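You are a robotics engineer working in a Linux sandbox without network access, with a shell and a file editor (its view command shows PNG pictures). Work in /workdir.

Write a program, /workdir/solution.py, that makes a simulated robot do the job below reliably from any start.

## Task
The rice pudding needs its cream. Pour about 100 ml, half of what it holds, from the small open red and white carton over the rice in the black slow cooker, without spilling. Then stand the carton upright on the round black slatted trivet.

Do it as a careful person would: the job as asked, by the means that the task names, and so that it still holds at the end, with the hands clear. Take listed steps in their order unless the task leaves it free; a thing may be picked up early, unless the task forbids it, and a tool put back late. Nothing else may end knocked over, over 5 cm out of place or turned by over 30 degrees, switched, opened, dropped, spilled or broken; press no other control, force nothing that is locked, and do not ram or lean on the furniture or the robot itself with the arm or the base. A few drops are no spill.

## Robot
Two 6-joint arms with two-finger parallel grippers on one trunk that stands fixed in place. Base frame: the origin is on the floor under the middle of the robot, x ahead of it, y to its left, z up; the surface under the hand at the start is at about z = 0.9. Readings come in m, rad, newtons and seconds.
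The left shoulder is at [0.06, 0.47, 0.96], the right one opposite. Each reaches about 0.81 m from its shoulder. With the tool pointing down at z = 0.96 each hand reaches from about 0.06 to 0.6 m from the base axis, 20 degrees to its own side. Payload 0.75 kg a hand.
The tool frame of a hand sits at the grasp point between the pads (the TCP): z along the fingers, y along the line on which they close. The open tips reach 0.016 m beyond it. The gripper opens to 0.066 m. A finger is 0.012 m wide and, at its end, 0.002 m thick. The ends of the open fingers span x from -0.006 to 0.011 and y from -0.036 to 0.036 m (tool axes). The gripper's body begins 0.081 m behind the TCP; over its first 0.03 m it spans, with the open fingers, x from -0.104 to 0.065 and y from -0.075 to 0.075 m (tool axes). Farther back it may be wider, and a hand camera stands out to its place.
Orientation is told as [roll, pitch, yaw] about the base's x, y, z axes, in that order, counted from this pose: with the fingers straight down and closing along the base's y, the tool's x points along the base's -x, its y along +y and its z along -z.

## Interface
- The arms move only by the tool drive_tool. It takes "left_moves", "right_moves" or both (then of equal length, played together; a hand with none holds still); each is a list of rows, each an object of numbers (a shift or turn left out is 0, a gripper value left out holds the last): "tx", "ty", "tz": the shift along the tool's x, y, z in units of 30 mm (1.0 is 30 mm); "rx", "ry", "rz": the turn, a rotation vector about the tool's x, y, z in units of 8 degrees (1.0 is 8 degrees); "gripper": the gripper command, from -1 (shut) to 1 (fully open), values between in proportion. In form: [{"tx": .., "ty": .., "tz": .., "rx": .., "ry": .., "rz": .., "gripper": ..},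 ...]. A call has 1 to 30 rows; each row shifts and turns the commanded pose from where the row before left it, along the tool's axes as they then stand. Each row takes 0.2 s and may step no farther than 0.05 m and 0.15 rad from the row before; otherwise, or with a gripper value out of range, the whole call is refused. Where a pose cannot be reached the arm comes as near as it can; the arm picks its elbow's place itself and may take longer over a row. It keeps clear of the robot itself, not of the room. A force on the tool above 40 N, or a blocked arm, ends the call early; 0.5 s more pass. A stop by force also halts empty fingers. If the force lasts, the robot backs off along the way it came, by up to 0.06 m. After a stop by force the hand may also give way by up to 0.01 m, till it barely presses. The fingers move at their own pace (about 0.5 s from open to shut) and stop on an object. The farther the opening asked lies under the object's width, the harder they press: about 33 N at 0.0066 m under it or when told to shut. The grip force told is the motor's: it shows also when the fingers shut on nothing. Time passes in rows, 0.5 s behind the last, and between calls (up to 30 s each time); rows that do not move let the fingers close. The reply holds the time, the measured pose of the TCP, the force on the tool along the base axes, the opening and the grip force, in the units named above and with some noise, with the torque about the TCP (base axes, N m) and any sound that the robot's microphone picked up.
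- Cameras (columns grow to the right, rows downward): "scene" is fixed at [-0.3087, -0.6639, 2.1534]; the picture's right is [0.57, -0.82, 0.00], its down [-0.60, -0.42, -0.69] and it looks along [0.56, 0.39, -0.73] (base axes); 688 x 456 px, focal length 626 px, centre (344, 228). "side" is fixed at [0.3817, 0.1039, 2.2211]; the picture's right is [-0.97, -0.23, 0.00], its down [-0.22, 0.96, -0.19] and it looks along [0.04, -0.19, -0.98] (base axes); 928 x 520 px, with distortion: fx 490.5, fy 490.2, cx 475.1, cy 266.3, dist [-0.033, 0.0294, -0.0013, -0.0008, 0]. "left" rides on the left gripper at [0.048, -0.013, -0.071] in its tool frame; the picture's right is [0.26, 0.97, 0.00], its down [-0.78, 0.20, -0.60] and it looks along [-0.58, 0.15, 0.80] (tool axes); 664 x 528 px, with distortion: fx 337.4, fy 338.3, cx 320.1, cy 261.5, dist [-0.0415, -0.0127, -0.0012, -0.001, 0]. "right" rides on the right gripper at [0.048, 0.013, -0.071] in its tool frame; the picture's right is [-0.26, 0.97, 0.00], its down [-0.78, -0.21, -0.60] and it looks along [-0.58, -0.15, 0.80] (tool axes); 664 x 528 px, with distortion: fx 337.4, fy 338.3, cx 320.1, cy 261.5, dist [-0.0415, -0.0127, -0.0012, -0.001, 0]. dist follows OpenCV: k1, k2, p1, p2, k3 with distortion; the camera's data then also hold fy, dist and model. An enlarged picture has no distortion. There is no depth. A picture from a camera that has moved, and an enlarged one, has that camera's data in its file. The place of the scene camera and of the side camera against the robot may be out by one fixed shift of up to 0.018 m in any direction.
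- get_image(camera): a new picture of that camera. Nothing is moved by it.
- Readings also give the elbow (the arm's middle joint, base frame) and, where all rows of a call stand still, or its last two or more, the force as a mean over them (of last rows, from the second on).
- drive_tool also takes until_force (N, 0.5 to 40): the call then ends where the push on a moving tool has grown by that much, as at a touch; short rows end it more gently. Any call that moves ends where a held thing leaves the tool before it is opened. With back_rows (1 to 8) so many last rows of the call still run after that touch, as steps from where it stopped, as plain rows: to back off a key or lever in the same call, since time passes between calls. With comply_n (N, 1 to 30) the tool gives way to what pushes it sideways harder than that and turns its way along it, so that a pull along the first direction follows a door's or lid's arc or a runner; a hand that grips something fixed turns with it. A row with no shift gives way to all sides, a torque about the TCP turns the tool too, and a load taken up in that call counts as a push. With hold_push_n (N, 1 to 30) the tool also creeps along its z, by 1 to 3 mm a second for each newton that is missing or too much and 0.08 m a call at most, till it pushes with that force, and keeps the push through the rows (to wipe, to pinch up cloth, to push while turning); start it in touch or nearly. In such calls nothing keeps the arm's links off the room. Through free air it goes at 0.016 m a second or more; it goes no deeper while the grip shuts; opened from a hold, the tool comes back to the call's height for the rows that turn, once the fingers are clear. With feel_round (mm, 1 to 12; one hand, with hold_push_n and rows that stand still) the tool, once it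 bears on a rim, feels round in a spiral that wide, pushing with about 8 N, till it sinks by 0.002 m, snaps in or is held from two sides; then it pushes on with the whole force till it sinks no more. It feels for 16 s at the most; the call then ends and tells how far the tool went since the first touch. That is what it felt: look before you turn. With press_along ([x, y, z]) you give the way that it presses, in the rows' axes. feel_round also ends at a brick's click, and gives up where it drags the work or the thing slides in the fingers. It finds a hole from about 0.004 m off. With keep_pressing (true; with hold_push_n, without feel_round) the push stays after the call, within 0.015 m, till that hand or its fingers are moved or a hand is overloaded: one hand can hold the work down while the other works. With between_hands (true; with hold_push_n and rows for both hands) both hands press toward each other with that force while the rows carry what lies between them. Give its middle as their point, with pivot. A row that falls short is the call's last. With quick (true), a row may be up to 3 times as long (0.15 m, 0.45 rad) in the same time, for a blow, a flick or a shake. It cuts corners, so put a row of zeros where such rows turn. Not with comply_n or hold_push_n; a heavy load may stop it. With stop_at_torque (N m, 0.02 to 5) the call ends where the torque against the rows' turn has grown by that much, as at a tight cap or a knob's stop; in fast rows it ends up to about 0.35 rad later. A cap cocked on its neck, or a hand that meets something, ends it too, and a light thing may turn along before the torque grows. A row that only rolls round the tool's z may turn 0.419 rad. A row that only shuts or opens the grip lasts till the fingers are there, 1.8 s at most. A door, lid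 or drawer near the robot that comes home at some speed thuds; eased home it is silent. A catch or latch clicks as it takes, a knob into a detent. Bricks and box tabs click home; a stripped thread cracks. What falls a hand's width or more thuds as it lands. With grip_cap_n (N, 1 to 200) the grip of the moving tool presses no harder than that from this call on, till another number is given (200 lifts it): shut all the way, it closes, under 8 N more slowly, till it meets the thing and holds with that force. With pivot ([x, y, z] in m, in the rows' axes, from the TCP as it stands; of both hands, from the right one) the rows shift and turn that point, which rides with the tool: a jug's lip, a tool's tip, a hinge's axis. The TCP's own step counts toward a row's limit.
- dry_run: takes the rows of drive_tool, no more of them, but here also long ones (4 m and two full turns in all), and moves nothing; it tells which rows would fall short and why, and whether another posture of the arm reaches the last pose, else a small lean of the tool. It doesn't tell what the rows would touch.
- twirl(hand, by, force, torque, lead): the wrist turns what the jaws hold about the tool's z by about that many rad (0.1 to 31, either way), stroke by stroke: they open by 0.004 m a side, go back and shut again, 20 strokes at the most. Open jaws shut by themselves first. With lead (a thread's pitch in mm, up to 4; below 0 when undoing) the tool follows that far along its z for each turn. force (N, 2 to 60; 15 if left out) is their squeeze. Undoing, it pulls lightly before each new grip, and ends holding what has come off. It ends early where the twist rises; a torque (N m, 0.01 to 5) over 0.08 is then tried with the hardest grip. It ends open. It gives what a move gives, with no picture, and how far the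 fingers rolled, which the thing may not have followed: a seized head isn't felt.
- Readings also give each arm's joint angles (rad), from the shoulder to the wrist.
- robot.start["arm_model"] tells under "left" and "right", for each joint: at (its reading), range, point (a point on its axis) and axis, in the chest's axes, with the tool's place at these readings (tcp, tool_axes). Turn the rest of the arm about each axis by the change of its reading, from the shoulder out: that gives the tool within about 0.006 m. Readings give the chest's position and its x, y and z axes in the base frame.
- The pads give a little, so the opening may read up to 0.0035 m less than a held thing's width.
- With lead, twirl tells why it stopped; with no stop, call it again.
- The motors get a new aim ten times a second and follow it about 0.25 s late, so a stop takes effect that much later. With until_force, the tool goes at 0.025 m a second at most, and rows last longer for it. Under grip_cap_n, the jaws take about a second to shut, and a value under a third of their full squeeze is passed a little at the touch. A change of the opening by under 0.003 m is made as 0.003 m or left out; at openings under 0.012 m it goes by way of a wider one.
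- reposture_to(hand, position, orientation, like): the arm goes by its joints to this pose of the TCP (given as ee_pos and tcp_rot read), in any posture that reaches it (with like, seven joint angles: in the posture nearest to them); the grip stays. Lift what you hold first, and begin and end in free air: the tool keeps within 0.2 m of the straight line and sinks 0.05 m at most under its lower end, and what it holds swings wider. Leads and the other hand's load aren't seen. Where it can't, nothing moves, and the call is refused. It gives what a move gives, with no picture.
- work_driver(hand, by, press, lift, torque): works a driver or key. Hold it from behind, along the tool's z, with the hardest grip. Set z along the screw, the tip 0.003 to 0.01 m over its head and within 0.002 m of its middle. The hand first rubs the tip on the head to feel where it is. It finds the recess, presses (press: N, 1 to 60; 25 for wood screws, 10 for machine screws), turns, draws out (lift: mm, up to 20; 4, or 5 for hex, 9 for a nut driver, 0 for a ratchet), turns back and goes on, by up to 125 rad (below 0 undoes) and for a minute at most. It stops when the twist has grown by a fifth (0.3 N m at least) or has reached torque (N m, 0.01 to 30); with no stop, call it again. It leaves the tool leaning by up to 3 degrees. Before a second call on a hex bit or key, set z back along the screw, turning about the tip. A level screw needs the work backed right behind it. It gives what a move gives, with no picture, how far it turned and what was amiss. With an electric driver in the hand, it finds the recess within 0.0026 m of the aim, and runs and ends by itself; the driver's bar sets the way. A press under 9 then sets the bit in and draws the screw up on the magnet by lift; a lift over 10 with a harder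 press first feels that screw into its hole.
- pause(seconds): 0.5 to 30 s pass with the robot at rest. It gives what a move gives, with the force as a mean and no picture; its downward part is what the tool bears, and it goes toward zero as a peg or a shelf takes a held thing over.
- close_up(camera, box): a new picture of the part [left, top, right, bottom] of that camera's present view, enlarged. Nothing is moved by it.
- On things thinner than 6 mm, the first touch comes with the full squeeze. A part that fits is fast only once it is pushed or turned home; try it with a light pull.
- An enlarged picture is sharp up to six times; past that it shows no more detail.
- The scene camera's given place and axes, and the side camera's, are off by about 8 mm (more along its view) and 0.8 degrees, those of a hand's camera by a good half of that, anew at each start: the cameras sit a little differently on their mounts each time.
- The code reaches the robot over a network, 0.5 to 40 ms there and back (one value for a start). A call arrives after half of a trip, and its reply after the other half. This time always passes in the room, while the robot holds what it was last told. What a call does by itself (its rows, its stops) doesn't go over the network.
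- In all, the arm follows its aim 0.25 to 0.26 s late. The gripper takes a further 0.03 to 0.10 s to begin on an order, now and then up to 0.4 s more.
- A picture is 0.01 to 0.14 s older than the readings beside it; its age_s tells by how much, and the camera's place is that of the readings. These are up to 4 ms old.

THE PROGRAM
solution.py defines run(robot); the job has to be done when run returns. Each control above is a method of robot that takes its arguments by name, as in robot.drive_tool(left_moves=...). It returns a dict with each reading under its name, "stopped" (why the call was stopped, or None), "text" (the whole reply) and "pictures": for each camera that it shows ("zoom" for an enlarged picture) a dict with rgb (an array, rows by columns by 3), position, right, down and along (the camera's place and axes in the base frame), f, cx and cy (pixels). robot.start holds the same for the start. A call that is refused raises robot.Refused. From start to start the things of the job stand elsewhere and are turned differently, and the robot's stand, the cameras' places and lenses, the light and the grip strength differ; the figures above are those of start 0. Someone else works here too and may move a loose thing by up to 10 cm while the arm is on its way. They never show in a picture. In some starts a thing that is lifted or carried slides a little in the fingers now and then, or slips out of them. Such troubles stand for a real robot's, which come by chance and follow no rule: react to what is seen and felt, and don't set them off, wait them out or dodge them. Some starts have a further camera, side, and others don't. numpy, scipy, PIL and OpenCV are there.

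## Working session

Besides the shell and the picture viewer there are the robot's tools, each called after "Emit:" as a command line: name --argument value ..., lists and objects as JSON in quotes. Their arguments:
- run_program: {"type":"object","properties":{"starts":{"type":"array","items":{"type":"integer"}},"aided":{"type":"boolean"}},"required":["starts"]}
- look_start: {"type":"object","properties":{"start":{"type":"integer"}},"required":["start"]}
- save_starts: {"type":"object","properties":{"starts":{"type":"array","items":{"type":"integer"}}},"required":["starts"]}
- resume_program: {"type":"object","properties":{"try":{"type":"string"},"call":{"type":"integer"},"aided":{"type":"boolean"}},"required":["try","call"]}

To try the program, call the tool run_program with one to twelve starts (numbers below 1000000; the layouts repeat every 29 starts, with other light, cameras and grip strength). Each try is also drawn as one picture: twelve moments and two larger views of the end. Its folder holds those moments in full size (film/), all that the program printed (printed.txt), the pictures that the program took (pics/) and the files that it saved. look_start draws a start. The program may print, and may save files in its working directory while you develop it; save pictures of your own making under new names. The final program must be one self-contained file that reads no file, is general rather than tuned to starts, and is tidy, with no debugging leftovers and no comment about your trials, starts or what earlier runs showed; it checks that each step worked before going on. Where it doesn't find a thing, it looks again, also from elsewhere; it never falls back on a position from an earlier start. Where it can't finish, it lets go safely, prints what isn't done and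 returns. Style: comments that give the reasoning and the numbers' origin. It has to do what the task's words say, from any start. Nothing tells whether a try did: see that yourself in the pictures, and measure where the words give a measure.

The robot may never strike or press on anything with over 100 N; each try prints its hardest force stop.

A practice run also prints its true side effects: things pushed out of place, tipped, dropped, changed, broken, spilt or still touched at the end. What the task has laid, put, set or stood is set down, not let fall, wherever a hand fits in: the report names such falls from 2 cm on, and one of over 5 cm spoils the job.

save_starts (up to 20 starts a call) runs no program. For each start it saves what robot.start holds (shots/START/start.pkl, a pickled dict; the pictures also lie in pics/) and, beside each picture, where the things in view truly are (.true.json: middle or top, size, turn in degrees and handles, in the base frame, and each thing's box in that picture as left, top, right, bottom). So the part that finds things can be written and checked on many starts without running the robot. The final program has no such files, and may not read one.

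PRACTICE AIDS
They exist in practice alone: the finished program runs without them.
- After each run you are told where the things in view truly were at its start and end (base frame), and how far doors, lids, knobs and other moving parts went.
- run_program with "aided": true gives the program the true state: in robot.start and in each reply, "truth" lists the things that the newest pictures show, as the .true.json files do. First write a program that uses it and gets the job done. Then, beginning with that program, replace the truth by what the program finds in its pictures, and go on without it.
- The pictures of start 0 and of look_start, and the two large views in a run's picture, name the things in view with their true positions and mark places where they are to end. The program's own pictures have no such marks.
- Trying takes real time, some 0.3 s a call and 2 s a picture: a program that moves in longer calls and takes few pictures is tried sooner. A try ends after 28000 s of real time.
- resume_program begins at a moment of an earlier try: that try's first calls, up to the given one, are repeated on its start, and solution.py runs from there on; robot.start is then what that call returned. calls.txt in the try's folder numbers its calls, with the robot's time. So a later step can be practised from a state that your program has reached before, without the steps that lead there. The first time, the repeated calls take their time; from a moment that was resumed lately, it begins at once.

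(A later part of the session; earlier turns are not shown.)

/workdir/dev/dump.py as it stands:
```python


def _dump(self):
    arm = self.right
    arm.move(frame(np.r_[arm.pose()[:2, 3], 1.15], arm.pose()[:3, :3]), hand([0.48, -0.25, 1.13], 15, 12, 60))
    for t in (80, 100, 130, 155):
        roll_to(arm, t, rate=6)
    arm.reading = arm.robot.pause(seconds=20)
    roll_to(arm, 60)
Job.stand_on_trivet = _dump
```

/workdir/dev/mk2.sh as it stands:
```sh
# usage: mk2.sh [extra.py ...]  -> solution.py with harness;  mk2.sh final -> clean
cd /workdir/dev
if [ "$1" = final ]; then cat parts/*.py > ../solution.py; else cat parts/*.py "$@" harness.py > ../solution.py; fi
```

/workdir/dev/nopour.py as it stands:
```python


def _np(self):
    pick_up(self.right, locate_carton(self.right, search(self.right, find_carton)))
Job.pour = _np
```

Emit:
run_program --starts '[200,201,202,203,204,205]' --aided true

```text
start 200: the program ran to its end; ended at 137 s after 93 calls; force stops 0; side effects: none; picture: runs/010_start200/film.png
truly, at the start (base frame, m): heavy cream carton middle [0.39, -0.1, 0.966], turned -90.0 degrees; stoneware crock middle [0.75, -0.4, 1.008], turned -90.0 degrees; trivet middle [0.395, 0.228, 0.909], turned -86.0 degrees; lid middle [0.33, -0.3, 0.905], turned -90.0 degrees; measuring cup middle [0.62, 0.49, 0.926], turned -15.0 degrees; slow cooker dial middle [0.603, -0.4, 0.943], turned to 0.0 degrees (shut 0.0, open 180.0); stoneware jug middle [0.62, -0.606, 0.993], turned 94.0 degrees; cinnamon sugar jar middle [0.594, -0.28, 0.981], turned -90.0 degrees; sponge middle [0.6, 0.66, 0.916]; top drawer middle [0.495, 0.425, 0.778], slid to 0.0 (shut 0.0, open 0.465); wooden spoon middle [0.702, -0.34, 1.042],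 turned -5.0 degrees; spoon middle [0.61, 0.37, 0.909], turned 10.0 degrees
truly, at the end (base frame, m): heavy cream carton middle [0.393, -0.099, 0.966], turned -90.0 degrees; stoneware crock middle [0.75, -0.4, 1.008], turned -90.0 degrees; trivet middle [0.395, 0.228, 0.909], turned -86.0 degrees; lid middle [0.33, -0.3, 0.905], turned -90.0 degrees; cinnamon sugar jar middle [0.594, -0.28, 0.981], turned -90.0 degrees; salt shaker middle [0.566, -0.144, 0.935], turned -90.0 degrees; slow cooker dial middle [0.603, -0.4, 0.943], turned to 0.0 degrees (shut 0.0, open 180.0); wooden spoon middle [0.703, -0.34, 1.042], turned -5.0 degrees; mesh strainer middle [0.57, 0.009, 1.018], turned -38.0 degrees; measuring cup middle [0.62, 0.49, 0.926], turned -15.0 degrees; mixing bowl middle [0.611, -0.024, 0.974], turned -90.0 degrees; sponge middle [0.6, 0.66, 0.916]; cork stopper middle [0.747, -0.111, 0.974], turned -60.0 degrees; top drawer middle [0.495, 0.425, 0.778], slid to 0.0 (shut 0.0, open 0.465); spoon middle [0.61, 0.37, 0.909], turned 10.0 degrees; slow cooker middle [0.749, -0.4, 0.983], turned -90.0 degrees
truly, parts that move: slow cooker dial turns from 0 (shut) to 180 (open) degrees: 0 at the start, 0 to 0 on the way, 0 at the end; top drawer slides from 0 (shut) to 465 (open) mm: 0 at the start, 0 to 0 on the way, 0 at the end; clear jar wire bail turns from 0 (shut) to 104 (open) degrees: 104 at the start, 104 to 104 on the way, 104 at the end
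While standing the carton on the trivet: the right hand cannot reach [ 0.47 -0.33  1.14].
While standing the carton on the trivet: the right hand cannot reach [ 0.47 -0.25  1.13].
While standing the carton on the trivet: the right hand cannot reach [ 0.47 -0.25  1.13].
While standing the carton on the trivet: the right hand cannot reach [ 0.47 -0.25  1.13].
While standing the carton on the trivet: the right hand cannot reach [ 0.47 -0.25  1.13].
While standing the carton on the trivet: the right hand cannot reach [ 0.47 -0.25  1.13].
While standing the carton on the trivet: the right hand cannot reach [ 0.47 -0.25  1.13].
Not done: standing the carton on the trivet.

start 201: the program ran to its end; ended at 136 s after 93 calls; force stops 0; side effects: none; picture: runs/010_start201/film.png
truly, at the start (base frame, m): heavy cream carton middle [0.39, -0.05, 0.966], turned -90.0 degrees; stoneware crock middle [0.75, -0.35, 1.008], turned -90.0 degrees; trivet middle [0.356, 0.143, 0.909], turned 61.0 degrees; lid middle [0.33, -0.25, 0.905], turned -90.0 degrees; stoneware jug middle [0.62, -0.556, 0.993], turned 94.0 degrees; measuring cup middle [0.62, 0.54, 0.926], turned -15.0 degrees; slow cooker dial middle [0.603, -0.35, 0.943], turned to 0.0 degrees (shut 0.0, open 180.0); spoon middle [0.61, 0.42, 0.909], turned 10.0 degrees; cinnamon sugar jar middle [0.594, -0.23, 0.981], turned -90.0 degrees; top drawer middle [0.495, 0.475, 0.778], slid to 0.0 (shut 0.0, open 0.465)
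truly, at the end (base frame, m): heavy cream carton middle [0.391, -0.05, 0.966], turned -89.0 degrees; stoneware crock middle [0.75, -0.35, 1.008], turned -90.0 degrees; trivet middle [0.356, 0.143, 0.909], turned 61.0 degrees; lid middle [0.33, -0.25, 0.905], turned -90.0 degrees; cinnamon sugar jar middle [0.594, -0.23, 0.981], turned -90.0 degrees; salt shaker middle [0.566, -0.094, 0.935], turned -90.0 degrees; slow cooker dial middle [0.603, -0.35, 0.943], turned to 0.0 degrees (shut 0.0, open 180.0); wooden spoon middle [0.703, -0.29, 1.042], turned -5.0 degrees; mesh strainer middle [0.57, 0.059, 1.018], turned -38.0 degrees; mixing bowl middle [0.611, 0.026, 0.974], turned -90.0 degrees; measuring cup middle [0.62, 0.54, 0.926], turned -15.0 degrees; spoon middle [0.61, 0.42, 0.909], turned 10.0 degrees; top drawer middle [0.495, 0.475, 0.778], slid to 0.0 (shut 0.0, open 0.465); cork stopper middle [0.747, -0.061, 0.974], turned -60.0 degrees; slow cooker middle [0.749, -0.35, 0.983], turned -90.0 degrees; spice jar middle [0.747, -0.061, 0.937], turned -60.0 degrees
truly, parts that move: slow cooker dial turns from 0 (shut) to 180 (open) degrees: 0 at the start, 0 to 0 on the way, 0 at the end; top drawer slides from 0 (shut) to 465 (open) mm: 0 at the start, 0 to 0 on the way, 0 at the end; clear jar wire bail turns from 0 (shut) to 104 (open) degrees: 104 at the start, 104 to 104 on the way, 104 at the end
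While standing the carton on the trivet: the right hand cannot reach [ 0.48 -0.32  1.14].
While standing the carton on the trivet: the right hand cannot reach [ 0.47 -0.25  1.13].
While standing the carton on the trivet: the right hand cannot reach [ 0.47 -0.25  1.13].
While standing the carton on the trivet: the right hand cannot reach [ 0.47 -0.25  1.13].
While standing the carton on the trivet: the right hand cannot reach [ 0.47 -0.25  1.13].
While standing the carton on the trivet: the right hand cannot reach [ 0.47 -0.25  1.13].
While standing the carton on the trivet: the right hand cannot reach [ 0.47 -0.25  1.13].
Not done: standing the carton on the trivet.

start 202: the program ran to its end; ended at 135 s after 91 calls; force stops 0; side effects: none; picture: runs/010_start202/film.png
truly, at the start (base frame, m): heavy cream carton middle [0.39, -0.1, 0.966], turned -90.0 degrees; stoneware crock middle [0.75, -0.4, 1.008], turned -90.0 degrees; trivet middle [0.371, 0.19, 0.909], turned -172.0 degrees; lid middle [0.33, -0.3, 0.905], turned -90.0 degrees; measuring cup middle [0.62, 0.49, 0.926], turned -15.0 degrees; slow cooker dial middle [0.603, -0.4, 0.943], turned to 0.0 degrees (shut 0.0, open 180.0); stoneware jug middle [0.62, -0.606, 0.993], turned 94.0 degrees; cinnamon sugar jar middle [0.594, -0.28, 0.981], turned -90.0 degrees; sponge middle [0.6, 0.66, 0.916]; top drawer middle [0.495, 0.425, 0.778], slid to 0.0 (shut 0.0, open 0.465); wooden spoon middle [0.702, -0.34, 1.042], turned -5.0 degrees; spoon middle [0.61, 0.37, 0.909], turned 10.0 degrees
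truly, at the end (base frame, m): heavy cream carton middle [0.391, -0.099, 0.966], turned -90.0 degrees; stoneware crock middle [0.75, -0.4, 1.008], turned -90.0 degrees; trivet middle [0.371, 0.19, 0.909], turned -172.0 degrees; lid middle [0.33, -0.3, 0.905], turned -90.0 degrees; cinnamon sugar jar middle [0.594, -0.28, 0.981], turned -90.0 degrees; salt shaker middle [0.566, -0.144, 0.935], turned -90.0 degrees; slow cooker dial middle [0.603, -0.4, 0.943], turned to 0.0 degrees (shut 0.0, open 180.0); wooden spoon middle [0.703, -0.34, 1.042], turned -5.0 degrees; mesh strainer middle [0.57, 0.009, 1.018], turned -38.0 degrees; mixing bowl middle [0.611, -0.024, 0.974], turned -90.0 degrees; measuring cup middle [0.62, 0.49, 0.926], turned -15.0 degrees; sponge middle [0.6, 0.66, 0.916]; cork stopper middle [0.747, -0.111, 0.974], turned -60.0 degrees; top drawer middle [0.495, 0.425, 0.778], slid to 0.0 (shut 0.0, open 0.465); spoon middle [0.61, 0.37, 0.909], turned 10.0 degrees; slow cooker middle [0.749, -0.4, 0.983], turned -90.0 degrees
truly, parts that move: slow cooker dial turns from 0 (shut) to 180 (open) degrees: 0 at the start, 0 to 0 on the way, 0 at the end; top drawer slides from 0 (shut) to 465 (open) mm: 0 at the start, 0 to 0 on the way, 0 at the end; clear jar wire bail turns from 0 (shut) to 104 (open) degrees: 104 at the start, 104 to 104 on the way, 104 at the end
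While standing the carton on the trivet: the right hand cannot reach [ 0.48 -0.33  1.14].
While standing the carton on the trivet: the right hand cannot reach [ 0.47 -0.25  1.13].
While standing the carton on the trivet: the right hand cannot reach [ 0.47 -0.25  1.13].
While standing the carton on the trivet: the right hand cannot reach [ 0.47 -0.25  1.13].
While standing the carton on the trivet: the right hand cannot reach [ 0.47 -0.25  1.13].
While standing the carton on the trivet: the right hand cannot reach [ 0.47 -0.25  1.13].
While standing the carton on the trivet: the right hand cannot reach [ 0.47 -0.25  1.13].
Not done: standing the carton on the trivet.

start 203: the program ran to its end; ended at 134 s after 91 calls; force stops 0; side effects: none; picture: runs/010_start203/film.png
truly, at the start (base frame, m): heavy cream carton middle [0.39, -0.05, 0.966], turned -90.0 degrees; stoneware crock middle [0.75, -0.35, 1.008], turned -90.0 degrees; trivet middle [0.356, 0.221, 0.909], turned 5.0 degrees; lid middle [0.33, -0.25, 0.905], turned -90.0 degrees; stoneware jug middle [0.62, -0.556, 0.993], turned 94.0 degrees; measuring cup middle [0.62, 0.54, 0.926], turned -15.0 degrees; slow cooker dial middle [0.603, -0.35, 0.943], turned to 0.0 degrees (shut 0.0, open 180.0); cinnamon sugar jar middle [0.594, -0.23, 0.981], turned -90.0 degrees; spoon middle [0.61, 0.42, 0.909], turned 10.0 degrees; top drawer middle [0.495, 0.475, 0.778], slid to 0.0 (shut 0.0, open 0.465)
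truly, at the end (base frame, m): heavy cream carton middle [0.391, -0.049, 0.966], turned -90.0 degrees; stoneware crock middle [0.75, -0.35, 1.008], turned -90.0 degrees; trivet middle [0.356, 0.221, 0.909], turned 5.0 degrees; lid middle [0.33, -0.25, 0.905], turned -90.0 degrees; cinnamon sugar jar middle [0.594, -0.23, 0.981], turned -90.0 degrees; salt shaker middle [0.566, -0.094, 0.935], turned -90.0 degrees; slow cooker dial middle [0.603, -0.35, 0.943], turned to 0.0 degrees (shut 0.0, open 180.0); wooden spoon middle [0.703, -0.29, 1.042], turned -5.0 degrees; mesh strainer middle [0.57, 0.059, 1.018], turned -38.0 degrees; mixing bowl middle [0.611, 0.026, 0.974], turned -90.0 degrees; measuring cup middle [0.62, 0.54, 0.926], turned -15.0 degrees; spoon middle [0.61, 0.42, 0.909], turned 10.0 degrees; top drawer middle [0.495, 0.475, 0.778], slid to 0.0 (shut 0.0, open 0.465); cork stopper middle [0.747, -0.061, 0.974], turned -60.0 degrees; slow cooker middle [0.749, -0.35, 0.983], turned -90.0 degrees; spice jar middle [0.747, -0.061, 0.937], turned -60.0 degrees
truly, parts that move: slow cooker dial turns from 0 (shut) to 180 (open) degrees: 0 at the start, 0 to 0 on the way, 0 at the end; top drawer slides from 0 (shut) to 465 (open) mm: 0 at the start, 0 to 0 on the way, 0 at the end; clear jar wire bail turns from 0 (shut) to 104 (open) degrees: 104 at the start, 104 to 104 on the way, 104 at the end
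While standing the carton on the trivet: the right hand cannot reach [ 0.48 -0.32  1.14].
While standing the carton on the trivet: the right hand cannot reach [ 0.47 -0.25  1.13].
While standing the carton on the trivet: the right hand cannot reach [ 0.47 -0.25  1.13].
While standing the carton on the trivet: the right hand cannot reach [ 0.47 -0.25  1.13].
While standing the carton on the trivet: the right hand cannot reach [ 0.47 -0.25  1.13].
While standing the carton on the trivet: the right hand cannot reach [ 0.47 -0.25  1.13].
While standing the carton on the trivet: the right hand cannot reach [ 0.47 -0.25  1.13].
Not done: standing the carton on the trivet.

start 204: the program ran to its end; ended at 138 s after 95 calls; force stops 0; side effects: none; picture: runs/010_start204/film.png
truly, at the start (base frame, m): heavy cream carton middle [0.39, 0.0, 0.966], turned -90.0 degrees; stoneware crock middle [0.75, -0.3, 1.008], turned -90.0 degrees; trivet middle [0.357, 0.274, 0.909], turned -115.0 degrees; stoneware jug middle [0.62, -0.506, 0.993], turned 94.0 degrees; lid middle [0.33, -0.2, 0.905], turned -90.0 degrees; measuring cup middle [0.62, 0.59, 0.926], turned -15.0 degrees; slow cooker dial middle [0.603, -0.3, 0.943], turned to 0.0 degrees (shut 0.0, open 180.0); spoon middle [0.61, 0.47, 0.909], turned 10.0 degrees; top drawer middle [0.495, 0.525, 0.778], slid to 0.0 (shut 0.0, open 0.465)
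truly, at the end (base frame, m): heavy cream carton middle [0.39, 0.001, 0.966], turned -90.0 degrees; stoneware crock middle [0.75, -0.3, 1.008], turned -90.0 degrees; trivet middle [0.357, 0.274, 0.909], turned -115.0 degrees; lid middle [0.33, -0.2, 0.905], turned -90.0 degrees; cinnamon sugar jar middle [0.594, -0.18, 0.981], turned -90.0 degrees; salt shaker middle [0.566, -0.044, 0.935], turned -90.0 degrees; slow cooker dial middle [0.603, -0.3, 0.943], turned to 0.0 degrees (shut 0.0, open 180.0); wooden spoon middle [0.703, -0.24, 1.042], turned -5.0 degrees; mesh strainer middle [0.57, 0.109, 1.018], turned -38.0 degrees; mixing bowl middle [0.611, 0.076, 0.974], turned -90.0 degrees; measuring cup middle [0.62, 0.59, 0.926], turned -15.0 degrees; spoon middle [0.61, 0.47, 0.909], turned 10.0 degrees; top drawer middle [0.495, 0.525, 0.778], slid to 0.0 (shut 0.0, open 0.465); cork stopper middle [0.747, -0.011, 0.974], turned -60.0 degrees; slow cooker middle [0.749, -0.3, 0.983], turned -90.0 degrees
truly, parts that move: slow cooker dial turns from 0 (shut) to 180 (open) degrees: 0 at the start, 0 to 0 on the way, 0 at the end; top drawer slides from 0 (shut) to 465 (open) mm: 0 at the start, 0 to 0 on the way, 0 at the end; clear jar wire bail turns from 0 (shut) to 104 (open) degrees: 104 at the start, 104 to 104 on the way, 104 at the end
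While standing the carton on the trivet: the right hand cannot reach [ 0.48 -0.31  1.14].
While standing the carton on the trivet: the right hand cannot reach [ 0.47 -0.24  1.13].
While standing the carton on the trivet: the right hand cannot reach [ 0.47 -0.24  1.13].
While standing the carton on the trivet: the right hand cannot reach [ 0.47 -0.24  1.13].
While standing the carton on the trivet: the right hand cannot reach [ 0.47 -0.24  1.13].
While standing the carton on the trivet: the right hand cannot reach [ 0.47 -0.24  1.13].
While standing the carton on the trivet: the right hand cannot reach [ 0.47 -0.24  1.13].
Not done: standing the carton on the trivet.

start 205: the program ran to its end; ended at 137 s after 93 calls; force stops 0; side effects: none; picture: runs/010_start205/film.png
truly, at the start (base frame, m): heavy cream carton middle [0.39, -0.15, 0.966], turned -90.0 degrees; stoneware crock middle [0.75, -0.45, 1.008], turned -90.0 degrees; trivet middle [0.353, 0.181, 0.909], turned 74.0 degrees; lid middle [0.33, -0.35, 0.905], turned -90.0 degrees; slow cooker dial middle [0.603, -0.45, 0.943], turned to 0.0 degrees (shut 0.0, open 180.0); measuring cup middle [0.62, 0.44, 0.926], turned -15.0 degrees; cinnamon sugar jar middle [0.594, -0.33, 0.981], turned -90.0 degrees; stoneware jug middle [0.62, -0.656, 0.993], turned 94.0 degrees; sponge middle [0.6, 0.61, 0.916]; wooden spoon middle [0.702, -0.39, 1.042], turned -5.0 degrees; top drawer middle [0.495, 0.375, 0.778], slid to 0.0 (shut 0.0, open 0.465); spoon middle [0.61, 0.32, 0.909], turned 10.0 degrees; salt shaker middle [0.566, -0.194, 0.935], turned -90.0 degrees
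truly, at the end (base frame, m): heavy cream carton middle [0.391, -0.147, 0.966], turned -90.0 degrees; stoneware crock middle [0.75, -0.45, 1.008], turned -90.0 degrees; trivet middle [0.353, 0.181, 0.909], turned 74.0 degrees; lid middle [0.33, -0.35, 0.905], turned -90.0 degrees; cinnamon sugar jar middle [0.594, -0.33, 0.981], turned -90.0 degrees; salt shaker middle [0.566, -0.194, 0.935], turned -90.0 degrees; slow cooker dial middle [0.603, -0.45, 0.943], turned to 0.0 degrees (shut 0.0, open 180.0); wooden spoon middle [0.703, -0.39, 1.042], turned -5.0 degrees; mesh strainer middle [0.57, -0.041, 1.018], turned -38.0 degrees; measuring cup middle [0.62, 0.44, 0.926], turned -15.0 degrees; mixing bowl middle [0.611, -0.074, 0.974], turned -90.0 degrees; sponge middle [0.6, 0.61, 0.916]; cork stopper middle [0.747, -0.161, 0.974], turned -60.0 degrees; top drawer middle [0.495, 0.375, 0.778], slid to 0.0 (shut 0.0, open 0.465); slow cooker middle [0.749, -0.45, 0.983], turned -90.0 degrees; spoon middle [0.61, 0.32, 0.909], turned 10.0 degrees
truly, parts that move: slow cooker dial turns from 0 (shut) to 180 (open) degrees: 0 at the start, 0 to 0 on the way, 0 at the end; top drawer slides from 0 (shut) to 465 (open) mm: 0 at the start, 0 to 0 on the way, 0 at the end; clear jar wire bail turns from 0 (shut) to 104 (open) degrees: 104 at the start, 104 to 104 on the way, 104 at the end
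While standing the carton on the trivet: the right hand cannot reach [ 0.48 -0.35  1.14].
While standing the carton on the trivet: the right hand cannot reach [ 0.47 -0.26  1.13].
While standing the carton on the trivet: the right hand cannot reach [ 0.47 -0.26  1.13].
While standing the carton on the trivet: the right hand cannot reach [ 0.47 -0.26  1.13].
While standing the carton on the trivet: the right hand cannot reach [ 0.47 -0.26  1.13].
While standing the carton on the trivet: the right hand cannot reach [ 0.47 -0.26  1.13].
While standing the carton on the trivet: the right hand cannot reach [ 0.47 -0.26  1.13].
Not done: standing the carton on the trivet.
```

```bash
cd /workdir/dev; sed -i 's/hand(\[0.48, -0.25, 1.13\], 15, 12, 60)/hand([0.45, -0.25, 1.13], 55, 15, 60)/' dump.py; cat parts/*.py dump.py > ../solution.py; python3 fake2.py 0 1 2 6; cat parts/*.py nopour.py dump.py > ../solution.py; python3 fake2.py 0 1 2 6; for s in 200 201 202 203 204 205; do grep -h -E "rice_share|wet|till" ../runs/010_start$s/log.txt | awk '{printf "%s ", ($1=="wet")?int($2):$0}'; echo; done; ls -la --time-style=full-iso ../runs/010_start20*/log.txt | cut -c30-
```

```text
0 yc -0.05 elbow [1.03 9.  ] {'counter': 25, 'rim': 24, 'spoon': 30, 'jug': 32, 'jar': 25, 'carton': 8}
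1 yc 0.0 elbow [0.97 9.  ] {'counter': 25, 'rim': 24, 'spoon': 24, 'jug': 32, 'carton': 8}
2 yc -0.15 elbow [1.08 9.  ] {'counter': 25, 'rim': 24, 'jug': 35, 'jar': 25, 'carton': 8}
6 yc -0.1 elbow [1.06 9.  ] {'counter': 25, 'rim': 24, 'jug': 33, 'jar': 25, 'carton': 8}
0 yc -0.05 elbow [1.52 9.  ] {'counter': 25, 'spoon': 30, 'jar': 25, 'carton': 8}
1 yc 0.0 elbow [1.38 9.  ] {'counter': 25, 'spoon': 24, 'jar': 37, 'carton': 8}
2 yc -0.15 elbow [1.59 9.  ] {'counter': 25, 'carton': 8}
6 yc -0.1 elbow [1.58 9.  ] {'counter': 25, 'jar': 28, 'carton': 8}
       rice_share 0.821 0 0 0 0 0 0 0 0 0 16 68 69        tip_till_it_runs 82 
       rice_share 0.68 0 0 0 0 0 1 0 1 0 12 80 80        tip_till_it_runs 82 
       rice_share 0.531 0 0 0 0 0 0 0 0 0 27 54        tip_till_it_runs 81 
       rice_share 0.71 0 0 0 0 0 0 0 0 1 25 52        tip_till_it_runs 81 
       rice_share 0.765 0 0 0 0 0 0 0 0 0 2 17 24 55        tip_till_it_runs 83 
       rice_share 0.715 0 0 0 0 0 0 0 0 0 9 79 103        tip_till_it_runs 82 
8 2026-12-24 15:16:47.415669944 +0000 ../runs/010_start200/log.txt
0 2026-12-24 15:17:01.499670459 +0000 ../runs/010_start201/log.txt
7 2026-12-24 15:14:17.711664473 +0000 ../runs/010_start202/log.txt
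9 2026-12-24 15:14:27.395664827 +0000 ../runs/010_start203/log.txt
6 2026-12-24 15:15:04.231666173 +0000 ../runs/010_start204/log.txt
8 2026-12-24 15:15:54.535668012 +0000 ../runs/010_start205/log.txt
```

```bash
cd /workdir/dev; sed -i 's/hand(\[0.45, -0.25, 1.13\], 55, 15, 60)/hand([0.42, -0.22, 1.17], 55, 15, 60)/' dump.py; cat parts/*.py dump.py > ../solution.py; python3 fake2.py 0 1 2 6; sh mk2.sh dump.py
```

```text
0 yc -0.05 elbow [1.03 9.  ] {'counter': 25, 'rim': 24, 'jug': 32, 'carton': 8}
1 yc 0.0 elbow [0.97 9.  ] {'counter': 25, 'rim': 24, 'jug': 32, 'carton': 8}
2 yc -0.15 elbow [1.08 9.  ] {'counter': 25, 'rim': 24, 'jug': 35, 'carton': 8}
6 yc -0.1 elbow [1.06 9.  ] {'counter': 25, 'rim': 24, 'jug': 33, 'carton': 8}
```

Emit:
run_program --starts '[200,202,204,206]' --aided true

```text
start 200: the program ran to its end; ended at 190 s after 93 calls; force stops 0; side effects: cream carton tipped; spilled 101 ml or g; cream carton is still touched; something was spilt; picture: runs/011_start200/film.png
truly, at the start (base frame, m): heavy cream carton middle [0.39, -0.1, 0.966], turned -90.0 degrees; stoneware crock middle [0.75, -0.4, 1.008], turned -90.0 degrees; trivet middle [0.395, 0.228, 0.909], turned -86.0 degrees; lid middle [0.33, -0.3, 0.905], turned -90.0 degrees; measuring cup middle [0.62, 0.49, 0.926], turned -15.0 degrees; slow cooker dial middle [0.603, -0.4, 0.943], turned to 0.0 degrees (shut 0.0, open 180.0); stoneware jug middle [0.62, -0.606, 0.993], turned 94.0 degrees; cinnamon sugar jar middle [0.594, -0.28, 0.981], turned -90.0 degrees; sponge middle [0.6, 0.66, 0.916]; top drawer middle [0.495, 0.425, 0.778], slid to 0.0 (shut 0.0, open 0.465); wooden spoon middle [0.702, -0.34, 1.042], turned -5.0 degrees; spoon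 middle [0.61, 0.37, 0.909], turned 10.0 degrees
truly, at the end (base frame, m): heavy cream carton middle [0.454, -0.236, 1.163], turned -106.0 degrees; stoneware crock middle [0.75, -0.4, 1.008], turned -90.0 degrees; trivet middle [0.395, 0.228, 0.909], turned -86.0 degrees; cinnamon sugar jar middle [0.594, -0.28, 0.981], turned -90.0 degrees; salt shaker middle [0.566, -0.144, 0.935], turned -90.0 degrees; lid middle [0.33, -0.3, 0.905], turned -90.0 degrees; mesh strainer middle [0.57, 0.009, 1.018], turned -38.0 degrees; wooden spoon middle [0.703, -0.34, 1.042], turned -5.0 degrees; slow cooker dial middle [0.603, -0.4, 0.943], turned to 0.0 degrees (shut 0.0, open 180.0); mixing bowl middle [0.611, -0.024, 0.974], turned -90.0 degrees; measuring cup middle [0.62, 0.49, 0.926], turned -15.0 degrees; cork stopper middle [0.747, -0.111, 0.974], turned -60.0 degrees; spice jar middle [0.747, -0.111, 0.937], turned -60.0 degrees; slow cooker middle [0.749, -0.4, 0.983], turned -90.0 degrees; sponge middle [0.6, 0.66, 0.916]; top drawer middle [0.495, 0.425, 0.778], slid to 0.0 (shut 0.0, open 0.465)
truly, parts that move: slow cooker dial turns from 0 (shut) to 180 (open) degrees: 0 at the start, 0 to 0 on the way, 0 at the end; top drawer slides from 0 (shut) to 465 (open) mm: 0 at the start, 0 to 0 on the way, 0 at the end; clear jar wire bail turns from 0 (shut) to 104 (open) degrees: 104 at the start, 104 to 104 on the way, 104 at the end
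Done.

start 202: the program ran to its end; ended at 189 s after 93 calls; force stops 0; side effects: cream carton tipped; spilled 101 ml or g; cream carton is still touched; something was spilt; picture: runs/011_start202/film.png
truly, at the start (base frame, m): heavy cream carton middle [0.39, -0.1, 0.966], turned -90.0 degrees; stoneware crock middle [0.75, -0.4, 1.008], turned -90.0 degrees; trivet middle [0.371, 0.19, 0.909], turned -172.0 degrees; lid middle [0.33, -0.3, 0.905], turned -90.0 degrees; measuring cup middle [0.62, 0.49, 0.926], turned -15.0 degrees; slow cooker dial middle [0.603, -0.4, 0.943], turned to 0.0 degrees (shut 0.0, open 180.0); stoneware jug middle [0.62, -0.606, 0.993], turned 94.0 degrees; cinnamon sugar jar middle [0.594, -0.28, 0.981], turned -90.0 degrees; sponge middle [0.6, 0.66, 0.916]; top drawer middle [0.495, 0.425, 0.778], slid to 0.0 (shut 0.0, open 0.465); wooden spoon middle [0.702, -0.34, 1.042], turned -5.0 degrees; spoon middle [0.61, 0.37, 0.909], turned 10.0 degrees
truly, at the end (base frame, m): heavy cream carton middle [0.443, -0.226, 1.167], turned -106.0 degrees; stoneware crock middle [0.75, -0.4, 1.008], turned -90.0 degrees; trivet middle [0.371, 0.19, 0.909], turned -172.0 degrees; cinnamon sugar jar middle [0.594, -0.28, 0.981], turned -90.0 degrees; salt shaker middle [0.566, -0.144, 0.935], turned -90.0 degrees; lid middle [0.33, -0.3, 0.905], turned -90.0 degrees; mesh strainer middle [0.57, 0.009, 1.018], turned -38.0 degrees; wooden spoon middle [0.703, -0.34, 1.042], turned -5.0 degrees; mixing bowl middle [0.611, -0.024, 0.974], turned -90.0 degrees; slow cooker dial middle [0.603, -0.4, 0.943], turned to 0.0 degrees (shut 0.0, open 180.0); measuring cup middle [0.62, 0.49, 0.926], turned -15.0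 degrees; cork stopper middle [0.747, -0.111, 0.974], turned -60.0 degrees; spice jar middle [0.747, -0.111, 0.937], turned -60.0 degrees; sponge middle [0.6, 0.66, 0.916]; top drawer middle [0.495, 0.425, 0.778], slid to 0.0 (shut 0.0, open 0.465); slow cooker middle [0.749, -0.4, 0.983], turned -90.0 degrees
truly, parts that move: slow cooker dial turns from 0 (shut) to 180 (open) degrees: 0 at the start, 0 to 0 on the way, 0 at the end; top drawer slides from 0 (shut) to 465 (open) mm: 0 at the start, 0 to 0 on the way, 0 at the end; clear jar wire bail turns from 0 (shut) to 104 (open) degrees: 104 at the start, 104 to 104 on the way, 104 at the end
Done.

start 204: the program ran to its end; ended at 210 s after 97 calls; force stops 0; side effects: cream carton tipped; spilled 108 ml or g; cream carton is still touched; something was spilt; picture: runs/011_start204/film.png
truly, at the start (base frame, m): heavy cream carton middle [0.39, 0.0, 0.966], turned -90.0 degrees; stoneware crock middle [0.75, -0.3, 1.008], turned -90.0 degrees; trivet middle [0.357, 0.274, 0.909], turned -115.0 degrees; stoneware jug middle [0.62, -0.506, 0.993], turned 94.0 degrees; lid middle [0.33, -0.2, 0.905], turned -90.0 degrees; measuring cup middle [0.62, 0.59, 0.926], turned -15.0 degrees; slow cooker dial middle [0.603, -0.3, 0.943], turned to 0.0 degrees (shut 0.0, open 180.0); spoon middle [0.61, 0.47, 0.909], turned 10.0 degrees; top drawer middle [0.495, 0.525, 0.778], slid to 0.0 (shut 0.0, open 0.465)
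truly, at the end (base frame, m): heavy cream carton middle [0.478, -0.231, 1.163], turned -87.0 degrees; stoneware crock middle [0.75, -0.3, 1.008], turned -90.0 degrees; trivet middle [0.357, 0.274, 0.909], turned -115.0 degrees; cinnamon sugar jar middle [0.594, -0.18, 0.981], turned -90.0 degrees; lid middle [0.33, -0.2, 0.905], turned -90.0 degrees; wooden spoon middle [0.703, -0.24, 1.042], turned -5.0 degrees; slow cooker dial middle [0.603, -0.3, 0.943], turned to 0.0 degrees (shut 0.0, open 180.0); salt shaker middle [0.566, -0.044, 0.935], turned -90.0 degrees; stoneware jug middle [0.62, -0.506, 0.993], turned 94.0 degrees; mesh strainer middle [0.57, 0.109, 1.018], turned -38.0 degrees; slow cooker middle [0.749, -0.3, 0.983], turned -90.0 degrees; measuring cup middle [0.62, 0.59, 0.926], turned -15.0 degrees; mixing bowl middle [0.611, 0.076, 0.974], turned -90.0 degrees; spoon middle [0.61, 0.47, 0.909], turned 10.0 degrees; top drawer middle [0.495, 0.525, 0.778], slid to 0.0 (shut 0.0, open 0.465); cork stopper middle [0.747, -0.011, 0.974], turned -60.0 degrees
truly, parts that move: slow cooker dial turns from 0 (shut) to 180 (open) degrees: 0 at the start, 0 to 0 on the way, 0 at the end; top drawer slides from 0 (shut) to 465 (open) mm: 0 at the start, 0 to 0 on the way, 0 at the end; clear jar wire bail turns from 0 (shut) to 104 (open) degrees: 104 at the start, 104 to 104 on the way, 104 at the end; gingerbread paper tag turns from 0 (shut) to 110 (open) degrees: -0 at the start, -0 to -0 on the way, -0 at the end
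Done.

start 206: the program ran to its end; ended at 204 s after 99 calls; force stops 0; side effects: cream carton tipped; spilled 103 ml or g; cream carton is still touched; something was spilt; picture: runs/011_start206/film.png
truly, at the start (base frame, m): heavy cream carton middle [0.39, -0.05, 0.966], turned -90.0 degrees; stoneware crock middle [0.75, -0.35, 1.008], turned -90.0 degrees; trivet middle [0.363, 0.175, 0.909], turned 0.0 degrees; lid middle [0.33, -0.25, 0.905], turned -90.0 degrees; stoneware jug middle [0.62, -0.556, 0.993], turned 94.0 degrees; measuring cup middle [0.62, 0.54, 0.926], turned -15.0 degrees; slow cooker dial middle [0.603, -0.35, 0.943], turned to 0.0 degrees (shut 0.0, open 180.0); spoon middle [0.61, 0.42, 0.909], turned 10.0 degrees; top drawer middle [0.495, 0.475, 0.778], slid to 0.0 (shut 0.0, open 0.465); cinnamon sugar jar middle [0.594, -0.23, 0.981], turned -90.0 degrees
truly, at the end (base frame, m): heavy cream carton middle [0.462, -0.226, 1.152], turned -96.0 degrees; stoneware crock middle [0.75, -0.35, 1.008], turned -90.0 degrees; trivet middle [0.363, 0.175, 0.909], turned 0.0 degrees; cinnamon sugar jar middle [0.594, -0.23, 0.981], turned -90.0 degrees; lid middle [0.33, -0.25, 0.905], turned -90.0 degrees; salt shaker middle [0.566, -0.094, 0.935], turned -90.0 degrees; wooden spoon middle [0.703, -0.29, 1.042], turned -5.0 degrees; slow cooker dial middle [0.603, -0.35, 0.943], turned to 0.0 degrees (shut 0.0, open 180.0); mesh strainer middle [0.57, 0.059, 1.018], turned -38.0 degrees; mixing bowl middle [0.611, 0.026, 0.974], turned -90.0 degrees; measuring cup middle [0.62, 0.54, 0.926], turned -15.0 degrees; cork stopper middle [0.747, -0.061, 0.974], turned -60.0 degrees; slow cooker middle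 [0.749, -0.35, 0.983], turned -90.0 degrees; spoon middle [0.61, 0.42, 0.909], turned 10.0 degrees; top drawer middle [0.495, 0.475, 0.778], slid to 0.0 (shut 0.0, open 0.465); spice jar middle [0.747, -0.061, 0.937], turned -60.0 degrees
truly, parts that move: slow cooker dial turns from 0 (shut) to 180 (open) degrees: 0 at the start, 0 to 0 on the way, 0 at the end; top drawer slides from 0 (shut) to 465 (open) mm: 0 at the start, 0 to 0 on the way, 0 at the end; clear jar wire bail turns from 0 (shut) to 104 (open) degrees: 104 at the start, 104 to 104 on the way, 104 at the end
Done.
```

```bash
cd /workdir/dev; for s in 200 202 204 206; do grep -h -E "rice_share|wet|till|>>" ../runs/011_start$s/log.txt | awk '{printf "%s ", ($1=="wet")?int($2):$0}'; echo; grep hold ../runs/011_start$s/log.txt | tail -1; done; sh mk2.sh nopour.py dump.py
```

```text
       rice_share 0.835 0 0 0 0 0 0 0 0 0 0 25 47        tip_till_it_runs 82 >> Done. 
 78    hold q0.44 tcp [-0.5 -0.5 91. ] pitch 21.6 side 0.7 tilt 93.2 foot [ 0.75  -0.563  1.182] ('TRUE', 93, array([-7., 16., -4.]))
       rice_share 0.51 0 0 0 0 0 0 0 0 0 7 43 42        tip_till_it_runs 82 >> Done. 
 78    hold q0.38 tcp [-0.7 -0.5 89. ] pitch 21.8 side 0.4 tilt 93.1 foot [ 0.759 -0.579  1.182] ('TRUE', 93, array([-1.,  5., -5.]))
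       rice_share 0.75 0 0 0 0 0 0 0 0 0 54 214        tip_till_it_runs 81 >> Done. 
 78    hold q0.47 tcp [  0.4  -4.3 111.5] pitch 30.6 side 1.1 tilt 91.8 foot [ 0.805 -0.465  1.189] ('TRUE', 92, array([-8., 17., -3.]))
       rice_share 0.694 4 1 1 0 0 0 0 0 0 0 0 21 79        tip_till_it_runs 83 >> Done. 
 82    hold q0.38 tcp [ 0.8  3.5 98.5] pitch 27.8 side -0.7 tilt 93.9 foot [ 0.785 -0.527  1.198] ('TRUE', 92, array([ 1., -6., -4.]))
```

Emit:
run_program --starts '[200,202,204,206]' --aided true

```text
start 200: the program ran to its end; ended at 115 s after 28 calls; force stops 0; side effects: cream carton tipped; spilled 196 ml or g; cream carton is still touched; something was spilt; picture: runs/012_start200/film.png
truly, at the start (base frame, m): heavy cream carton middle [0.39, -0.1, 0.966], turned -90.0 degrees; stoneware crock middle [0.75, -0.4, 1.008], turned -90.0 degrees; trivet middle [0.395, 0.228, 0.909], turned -86.0 degrees; lid middle [0.33, -0.3, 0.905], turned -90.0 degrees; measuring cup middle [0.62, 0.49, 0.926], turned -15.0 degrees; slow cooker dial middle [0.603, -0.4, 0.943], turned to 0.0 degrees (shut 0.0, open 180.0); stoneware jug middle [0.62, -0.606, 0.993], turned 94.0 degrees; cinnamon sugar jar middle [0.594, -0.28, 0.981], turned -90.0 degrees; sponge middle [0.6, 0.66, 0.916]; top drawer middle [0.495, 0.425, 0.778], slid to 0.0 (shut 0.0, open 0.465); wooden spoon middle [0.702, -0.34, 1.042], turned -5.0 degrees; spoon middle [0.61, 0.37, 0.909], turned 10.0 degrees
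truly, at the end (base frame, m): heavy cream carton middle [0.447, -0.237, 1.171], turned -106.0 degrees; stoneware crock middle [0.75, -0.4, 1.008], turned -90.0 degrees; trivet middle [0.395, 0.228, 0.909], turned -86.0 degrees; cinnamon sugar jar middle [0.594, -0.28, 0.981], turned -90.0 degrees; lid middle [0.33, -0.3, 0.905], turned -90.0 degrees; salt shaker middle [0.566, -0.144, 0.935], turned -90.0 degrees; mesh strainer middle [0.57, 0.009, 1.018], turned -38.0 degrees; wooden spoon middle [0.702, -0.34, 1.042], turned -5.0 degrees; slow cooker dial middle [0.603, -0.4, 0.943], turned to 0.0 degrees (shut 0.0, open 180.0); mixing bowl middle [0.611, -0.024, 0.974], turned -90.0 degrees; measuring cup middle [0.62, 0.49, 0.926], turned -15.0 degrees; cork stopper middle [0.747, -0.111, 0.974], turned -60.0 degrees; spice jar middle [0.747, -0.111, 0.937], turned -60.0 degrees; sponge middle [0.6, 0.66, 0.916]; top drawer middle [0.495, 0.425, 0.778], slid to 0.0 (shut 0.0, open 0.465); slow cooker middle [0.749, -0.4, 0.983], turned -90.0 degrees
truly, parts that move: slow cooker dial turns from 0 (shut) to 180 (open) degrees: 0 at the start, 0 to 0 on the way, 0 at the end; top drawer slides from 0 (shut) to 465 (open) mm: 0 at the start, 0 to 0 on the way, 0 at the end
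Done.

start 202: the program ran to its end; ended at 115 s after 28 calls; force stops 0; side effects: cream carton tipped; spilled 196 ml or g; cream carton is still touched; something was spilt; picture: runs/012_start202/film.png
truly, at the start (base frame, m): heavy cream carton middle [0.39, -0.1, 0.966], turned -90.0 degrees; stoneware crock middle [0.75, -0.4, 1.008], turned -90.0 degrees; trivet middle [0.371, 0.19, 0.909], turned -172.0 degrees; lid middle [0.33, -0.3, 0.905], turned -90.0 degrees; measuring cup middle [0.62, 0.49, 0.926], turned -15.0 degrees; slow cooker dial middle [0.603, -0.4, 0.943], turned to 0.0 degrees (shut 0.0, open 180.0); stoneware jug middle [0.62, -0.606, 0.993], turned 94.0 degrees; cinnamon sugar jar middle [0.594, -0.28, 0.981], turned -90.0 degrees; sponge middle [0.6, 0.66, 0.916]; top drawer middle [0.495, 0.425, 0.778], slid to 0.0 (shut 0.0, open 0.465); wooden spoon middle [0.702, -0.34, 1.042], turned -5.0 degrees; spoon middle [0.61, 0.37, 0.909], turned 10.0 degrees
truly, at the end (base frame, m): heavy cream carton middle [0.436, -0.227, 1.176], turned -106.0 degrees; stoneware crock middle [0.75, -0.4, 1.008], turned -90.0 degrees; trivet middle [0.371, 0.19, 0.909], turned -172.0 degrees; cinnamon sugar jar middle [0.594, -0.28, 0.981], turned -90.0 degrees; lid middle [0.33, -0.3, 0.905], turned -90.0 degrees; salt shaker middle [0.566, -0.144, 0.935], turned -90.0 degrees; mesh strainer middle [0.57, 0.009, 1.018], turned -38.0 degrees; wooden spoon middle [0.702, -0.34, 1.042], turned -5.0 degrees; mixing bowl middle [0.611, -0.024, 0.974], turned -90.0 degrees; slow cooker dial middle [0.603, -0.4, 0.943], turned to 0.0 degrees (shut 0.0, open 180.0); measuring cup middle [0.62, 0.49, 0.926], turned -15.0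 degrees; cork stopper middle [0.747, -0.111, 0.974], turned -60.0 degrees; sponge middle [0.6, 0.66, 0.916]; top drawer middle [0.495, 0.425, 0.778], slid to 0.0 (shut 0.0, open 0.465); spice jar middle [0.747, -0.111, 0.937], turned -60.0 degrees; spoon middle [0.61, 0.37, 0.909], turned 10.0 degrees
truly, parts that move: slow cooker dial turns from 0 (shut) to 180 (open) degrees: 0 at the start, 0 to 0 on the way, 0 at the end; top drawer slides from 0 (shut) to 465 (open) mm: 0 at the start, 0 to 0 on the way, 0 at the end
Done.

start 204: the program ran to its end; ended at 114 s after 28 calls; force stops 0; side effects: cream carton tipped; spilled 196 ml or g; cream carton is still touched; something was spilt; picture: runs/012_start204/film.png
truly, at the start (base frame, m): heavy cream carton middle [0.39, 0.0, 0.966], turned -90.0 degrees; stoneware crock middle [0.75, -0.3, 1.008], turned -90.0 degrees; trivet middle [0.357, 0.274, 0.909], turned -115.0 degrees; stoneware jug middle [0.62, -0.506, 0.993], turned 94.0 degrees; lid middle [0.33, -0.2, 0.905], turned -90.0 degrees; measuring cup middle [0.62, 0.59, 0.926], turned -15.0 degrees; slow cooker dial middle [0.603, -0.3, 0.943], turned to 0.0 degrees (shut 0.0, open 180.0); spoon middle [0.61, 0.47, 0.909], turned 10.0 degrees; top drawer middle [0.495, 0.525, 0.778], slid to 0.0 (shut 0.0, open 0.465)
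truly, at the end (base frame, m): heavy cream carton middle [0.445, -0.238, 1.178], turned -107.0 degrees; stoneware crock middle [0.75, -0.3, 1.008], turned -90.0 degrees; trivet middle [0.357, 0.274, 0.909], turned -115.0 degrees; cinnamon sugar jar middle [0.594, -0.18, 0.981], turned -90.0 degrees; lid middle [0.33, -0.2, 0.905], turned -90.0 degrees; wooden spoon middle [0.702, -0.24, 1.042], turned -5.0 degrees; slow cooker dial middle [0.603, -0.3, 0.943], turned to 0.0 degrees (shut 0.0, open 180.0); salt shaker middle [0.566, -0.044, 0.935], turned -90.0 degrees; stoneware jug middle [0.62, -0.506, 0.993], turned 94.0 degrees; measuring cup middle [0.62, 0.59, 0.926], turned -15.0 degrees; mesh strainer middle [0.57, 0.109, 1.018], turned -38.0 degrees; slow cooker middle [0.749, -0.3, 0.983], turned -90.0 degrees; mixing bowl middle [0.611, 0.076, 0.974], turned -90.0 degrees; spoon middle [0.61, 0.47, 0.909], turned 10.0 degrees; top drawer middle [0.495, 0.525, 0.778], slid to 0.0 (shut 0.0, open 0.465); cork stopper middle [0.747, -0.011, 0.974], turned -60.0 degrees
truly, parts that move: slow cooker dial turns from 0 (shut) to 180 (open) degrees: 0 at the start, 0 to 0 on the way, 0 at the end; top drawer slides from 0 (shut) to 465 (open) mm: 0 at the start, 0 to 0 on the way, 0 at the end
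Done.

start 206: the program ran to its end; ended at 115 s after 28 calls; force stops 0; side effects: cream carton tipped; spilled 196 ml or g; cream carton is still touched; something was spilt; picture: runs/012_start206/film.png
truly, at the start (base frame, m): heavy cream carton middle [0.39, -0.05, 0.966], turned -90.0 degrees; stoneware crock middle [0.75, -0.35, 1.008], turned -90.0 degrees; trivet middle [0.363, 0.175, 0.909], turned 0.0 degrees; lid middle [0.33, -0.25, 0.905], turned -90.0 degrees; stoneware jug middle [0.62, -0.556, 0.993], turned 94.0 degrees; measuring cup middle [0.62, 0.54, 0.926], turned -15.0 degrees; slow cooker dial middle [0.603, -0.35, 0.943], turned to 0.0 degrees (shut 0.0, open 180.0); spoon middle [0.61, 0.42, 0.909], turned 10.0 degrees; top drawer middle [0.495, 0.475, 0.778], slid to 0.0 (shut 0.0, open 0.465); cinnamon sugar jar middle [0.594, -0.23, 0.981], turned -90.0 degrees
truly, at the end (base frame, m): heavy cream carton middle [0.434, -0.223, 1.172], turned -104.0 degrees; stoneware crock middle [0.75, -0.35, 1.008], turned -90.0 degrees; trivet middle [0.363, 0.175, 0.909], turned 0.0 degrees; cinnamon sugar jar middle [0.594, -0.23, 0.981], turned -90.0 degrees; lid middle [0.33, -0.25, 0.905], turned -90.0 degrees; salt shaker middle [0.566, -0.094, 0.935], turned -90.0 degrees; wooden spoon middle [0.702, -0.29, 1.042], turned -5.0 degrees; slow cooker dial middle [0.603, -0.35, 0.943], turned to 0.0 degrees (shut 0.0, open 180.0); mesh strainer middle [0.57, 0.059, 1.018], turned -38.0 degrees; measuring cup middle [0.62, 0.54, 0.926], turned -15.0 degrees; mixing bowl middle [0.611, 0.026, 0.974], turned -90.0 degrees; spoon middle [0.61, 0.42, 0.909], turned 10.0 degrees; top drawer middle [0.495, 0.475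, 0.778], slid to 0.0 (shut 0.0, open 0.465); cork stopper middle [0.747, -0.061, 0.974], turned -60.0 degrees; slow cooker middle [0.749, -0.35, 0.983], turned -90.0 degrees; stoneware jug middle [0.62, -0.556, 0.993], turned 94.0 degrees
truly, parts that move: slow cooker dial turns from 0 (shut) to 180 (open) degrees: 0 at the start, 0 to 0 on the way, 0 at the end; top drawer slides from 0 (shut) to 465 (open) mm: 0 at the start, 0 to 0 on the way, 0 at the end
Done.
```

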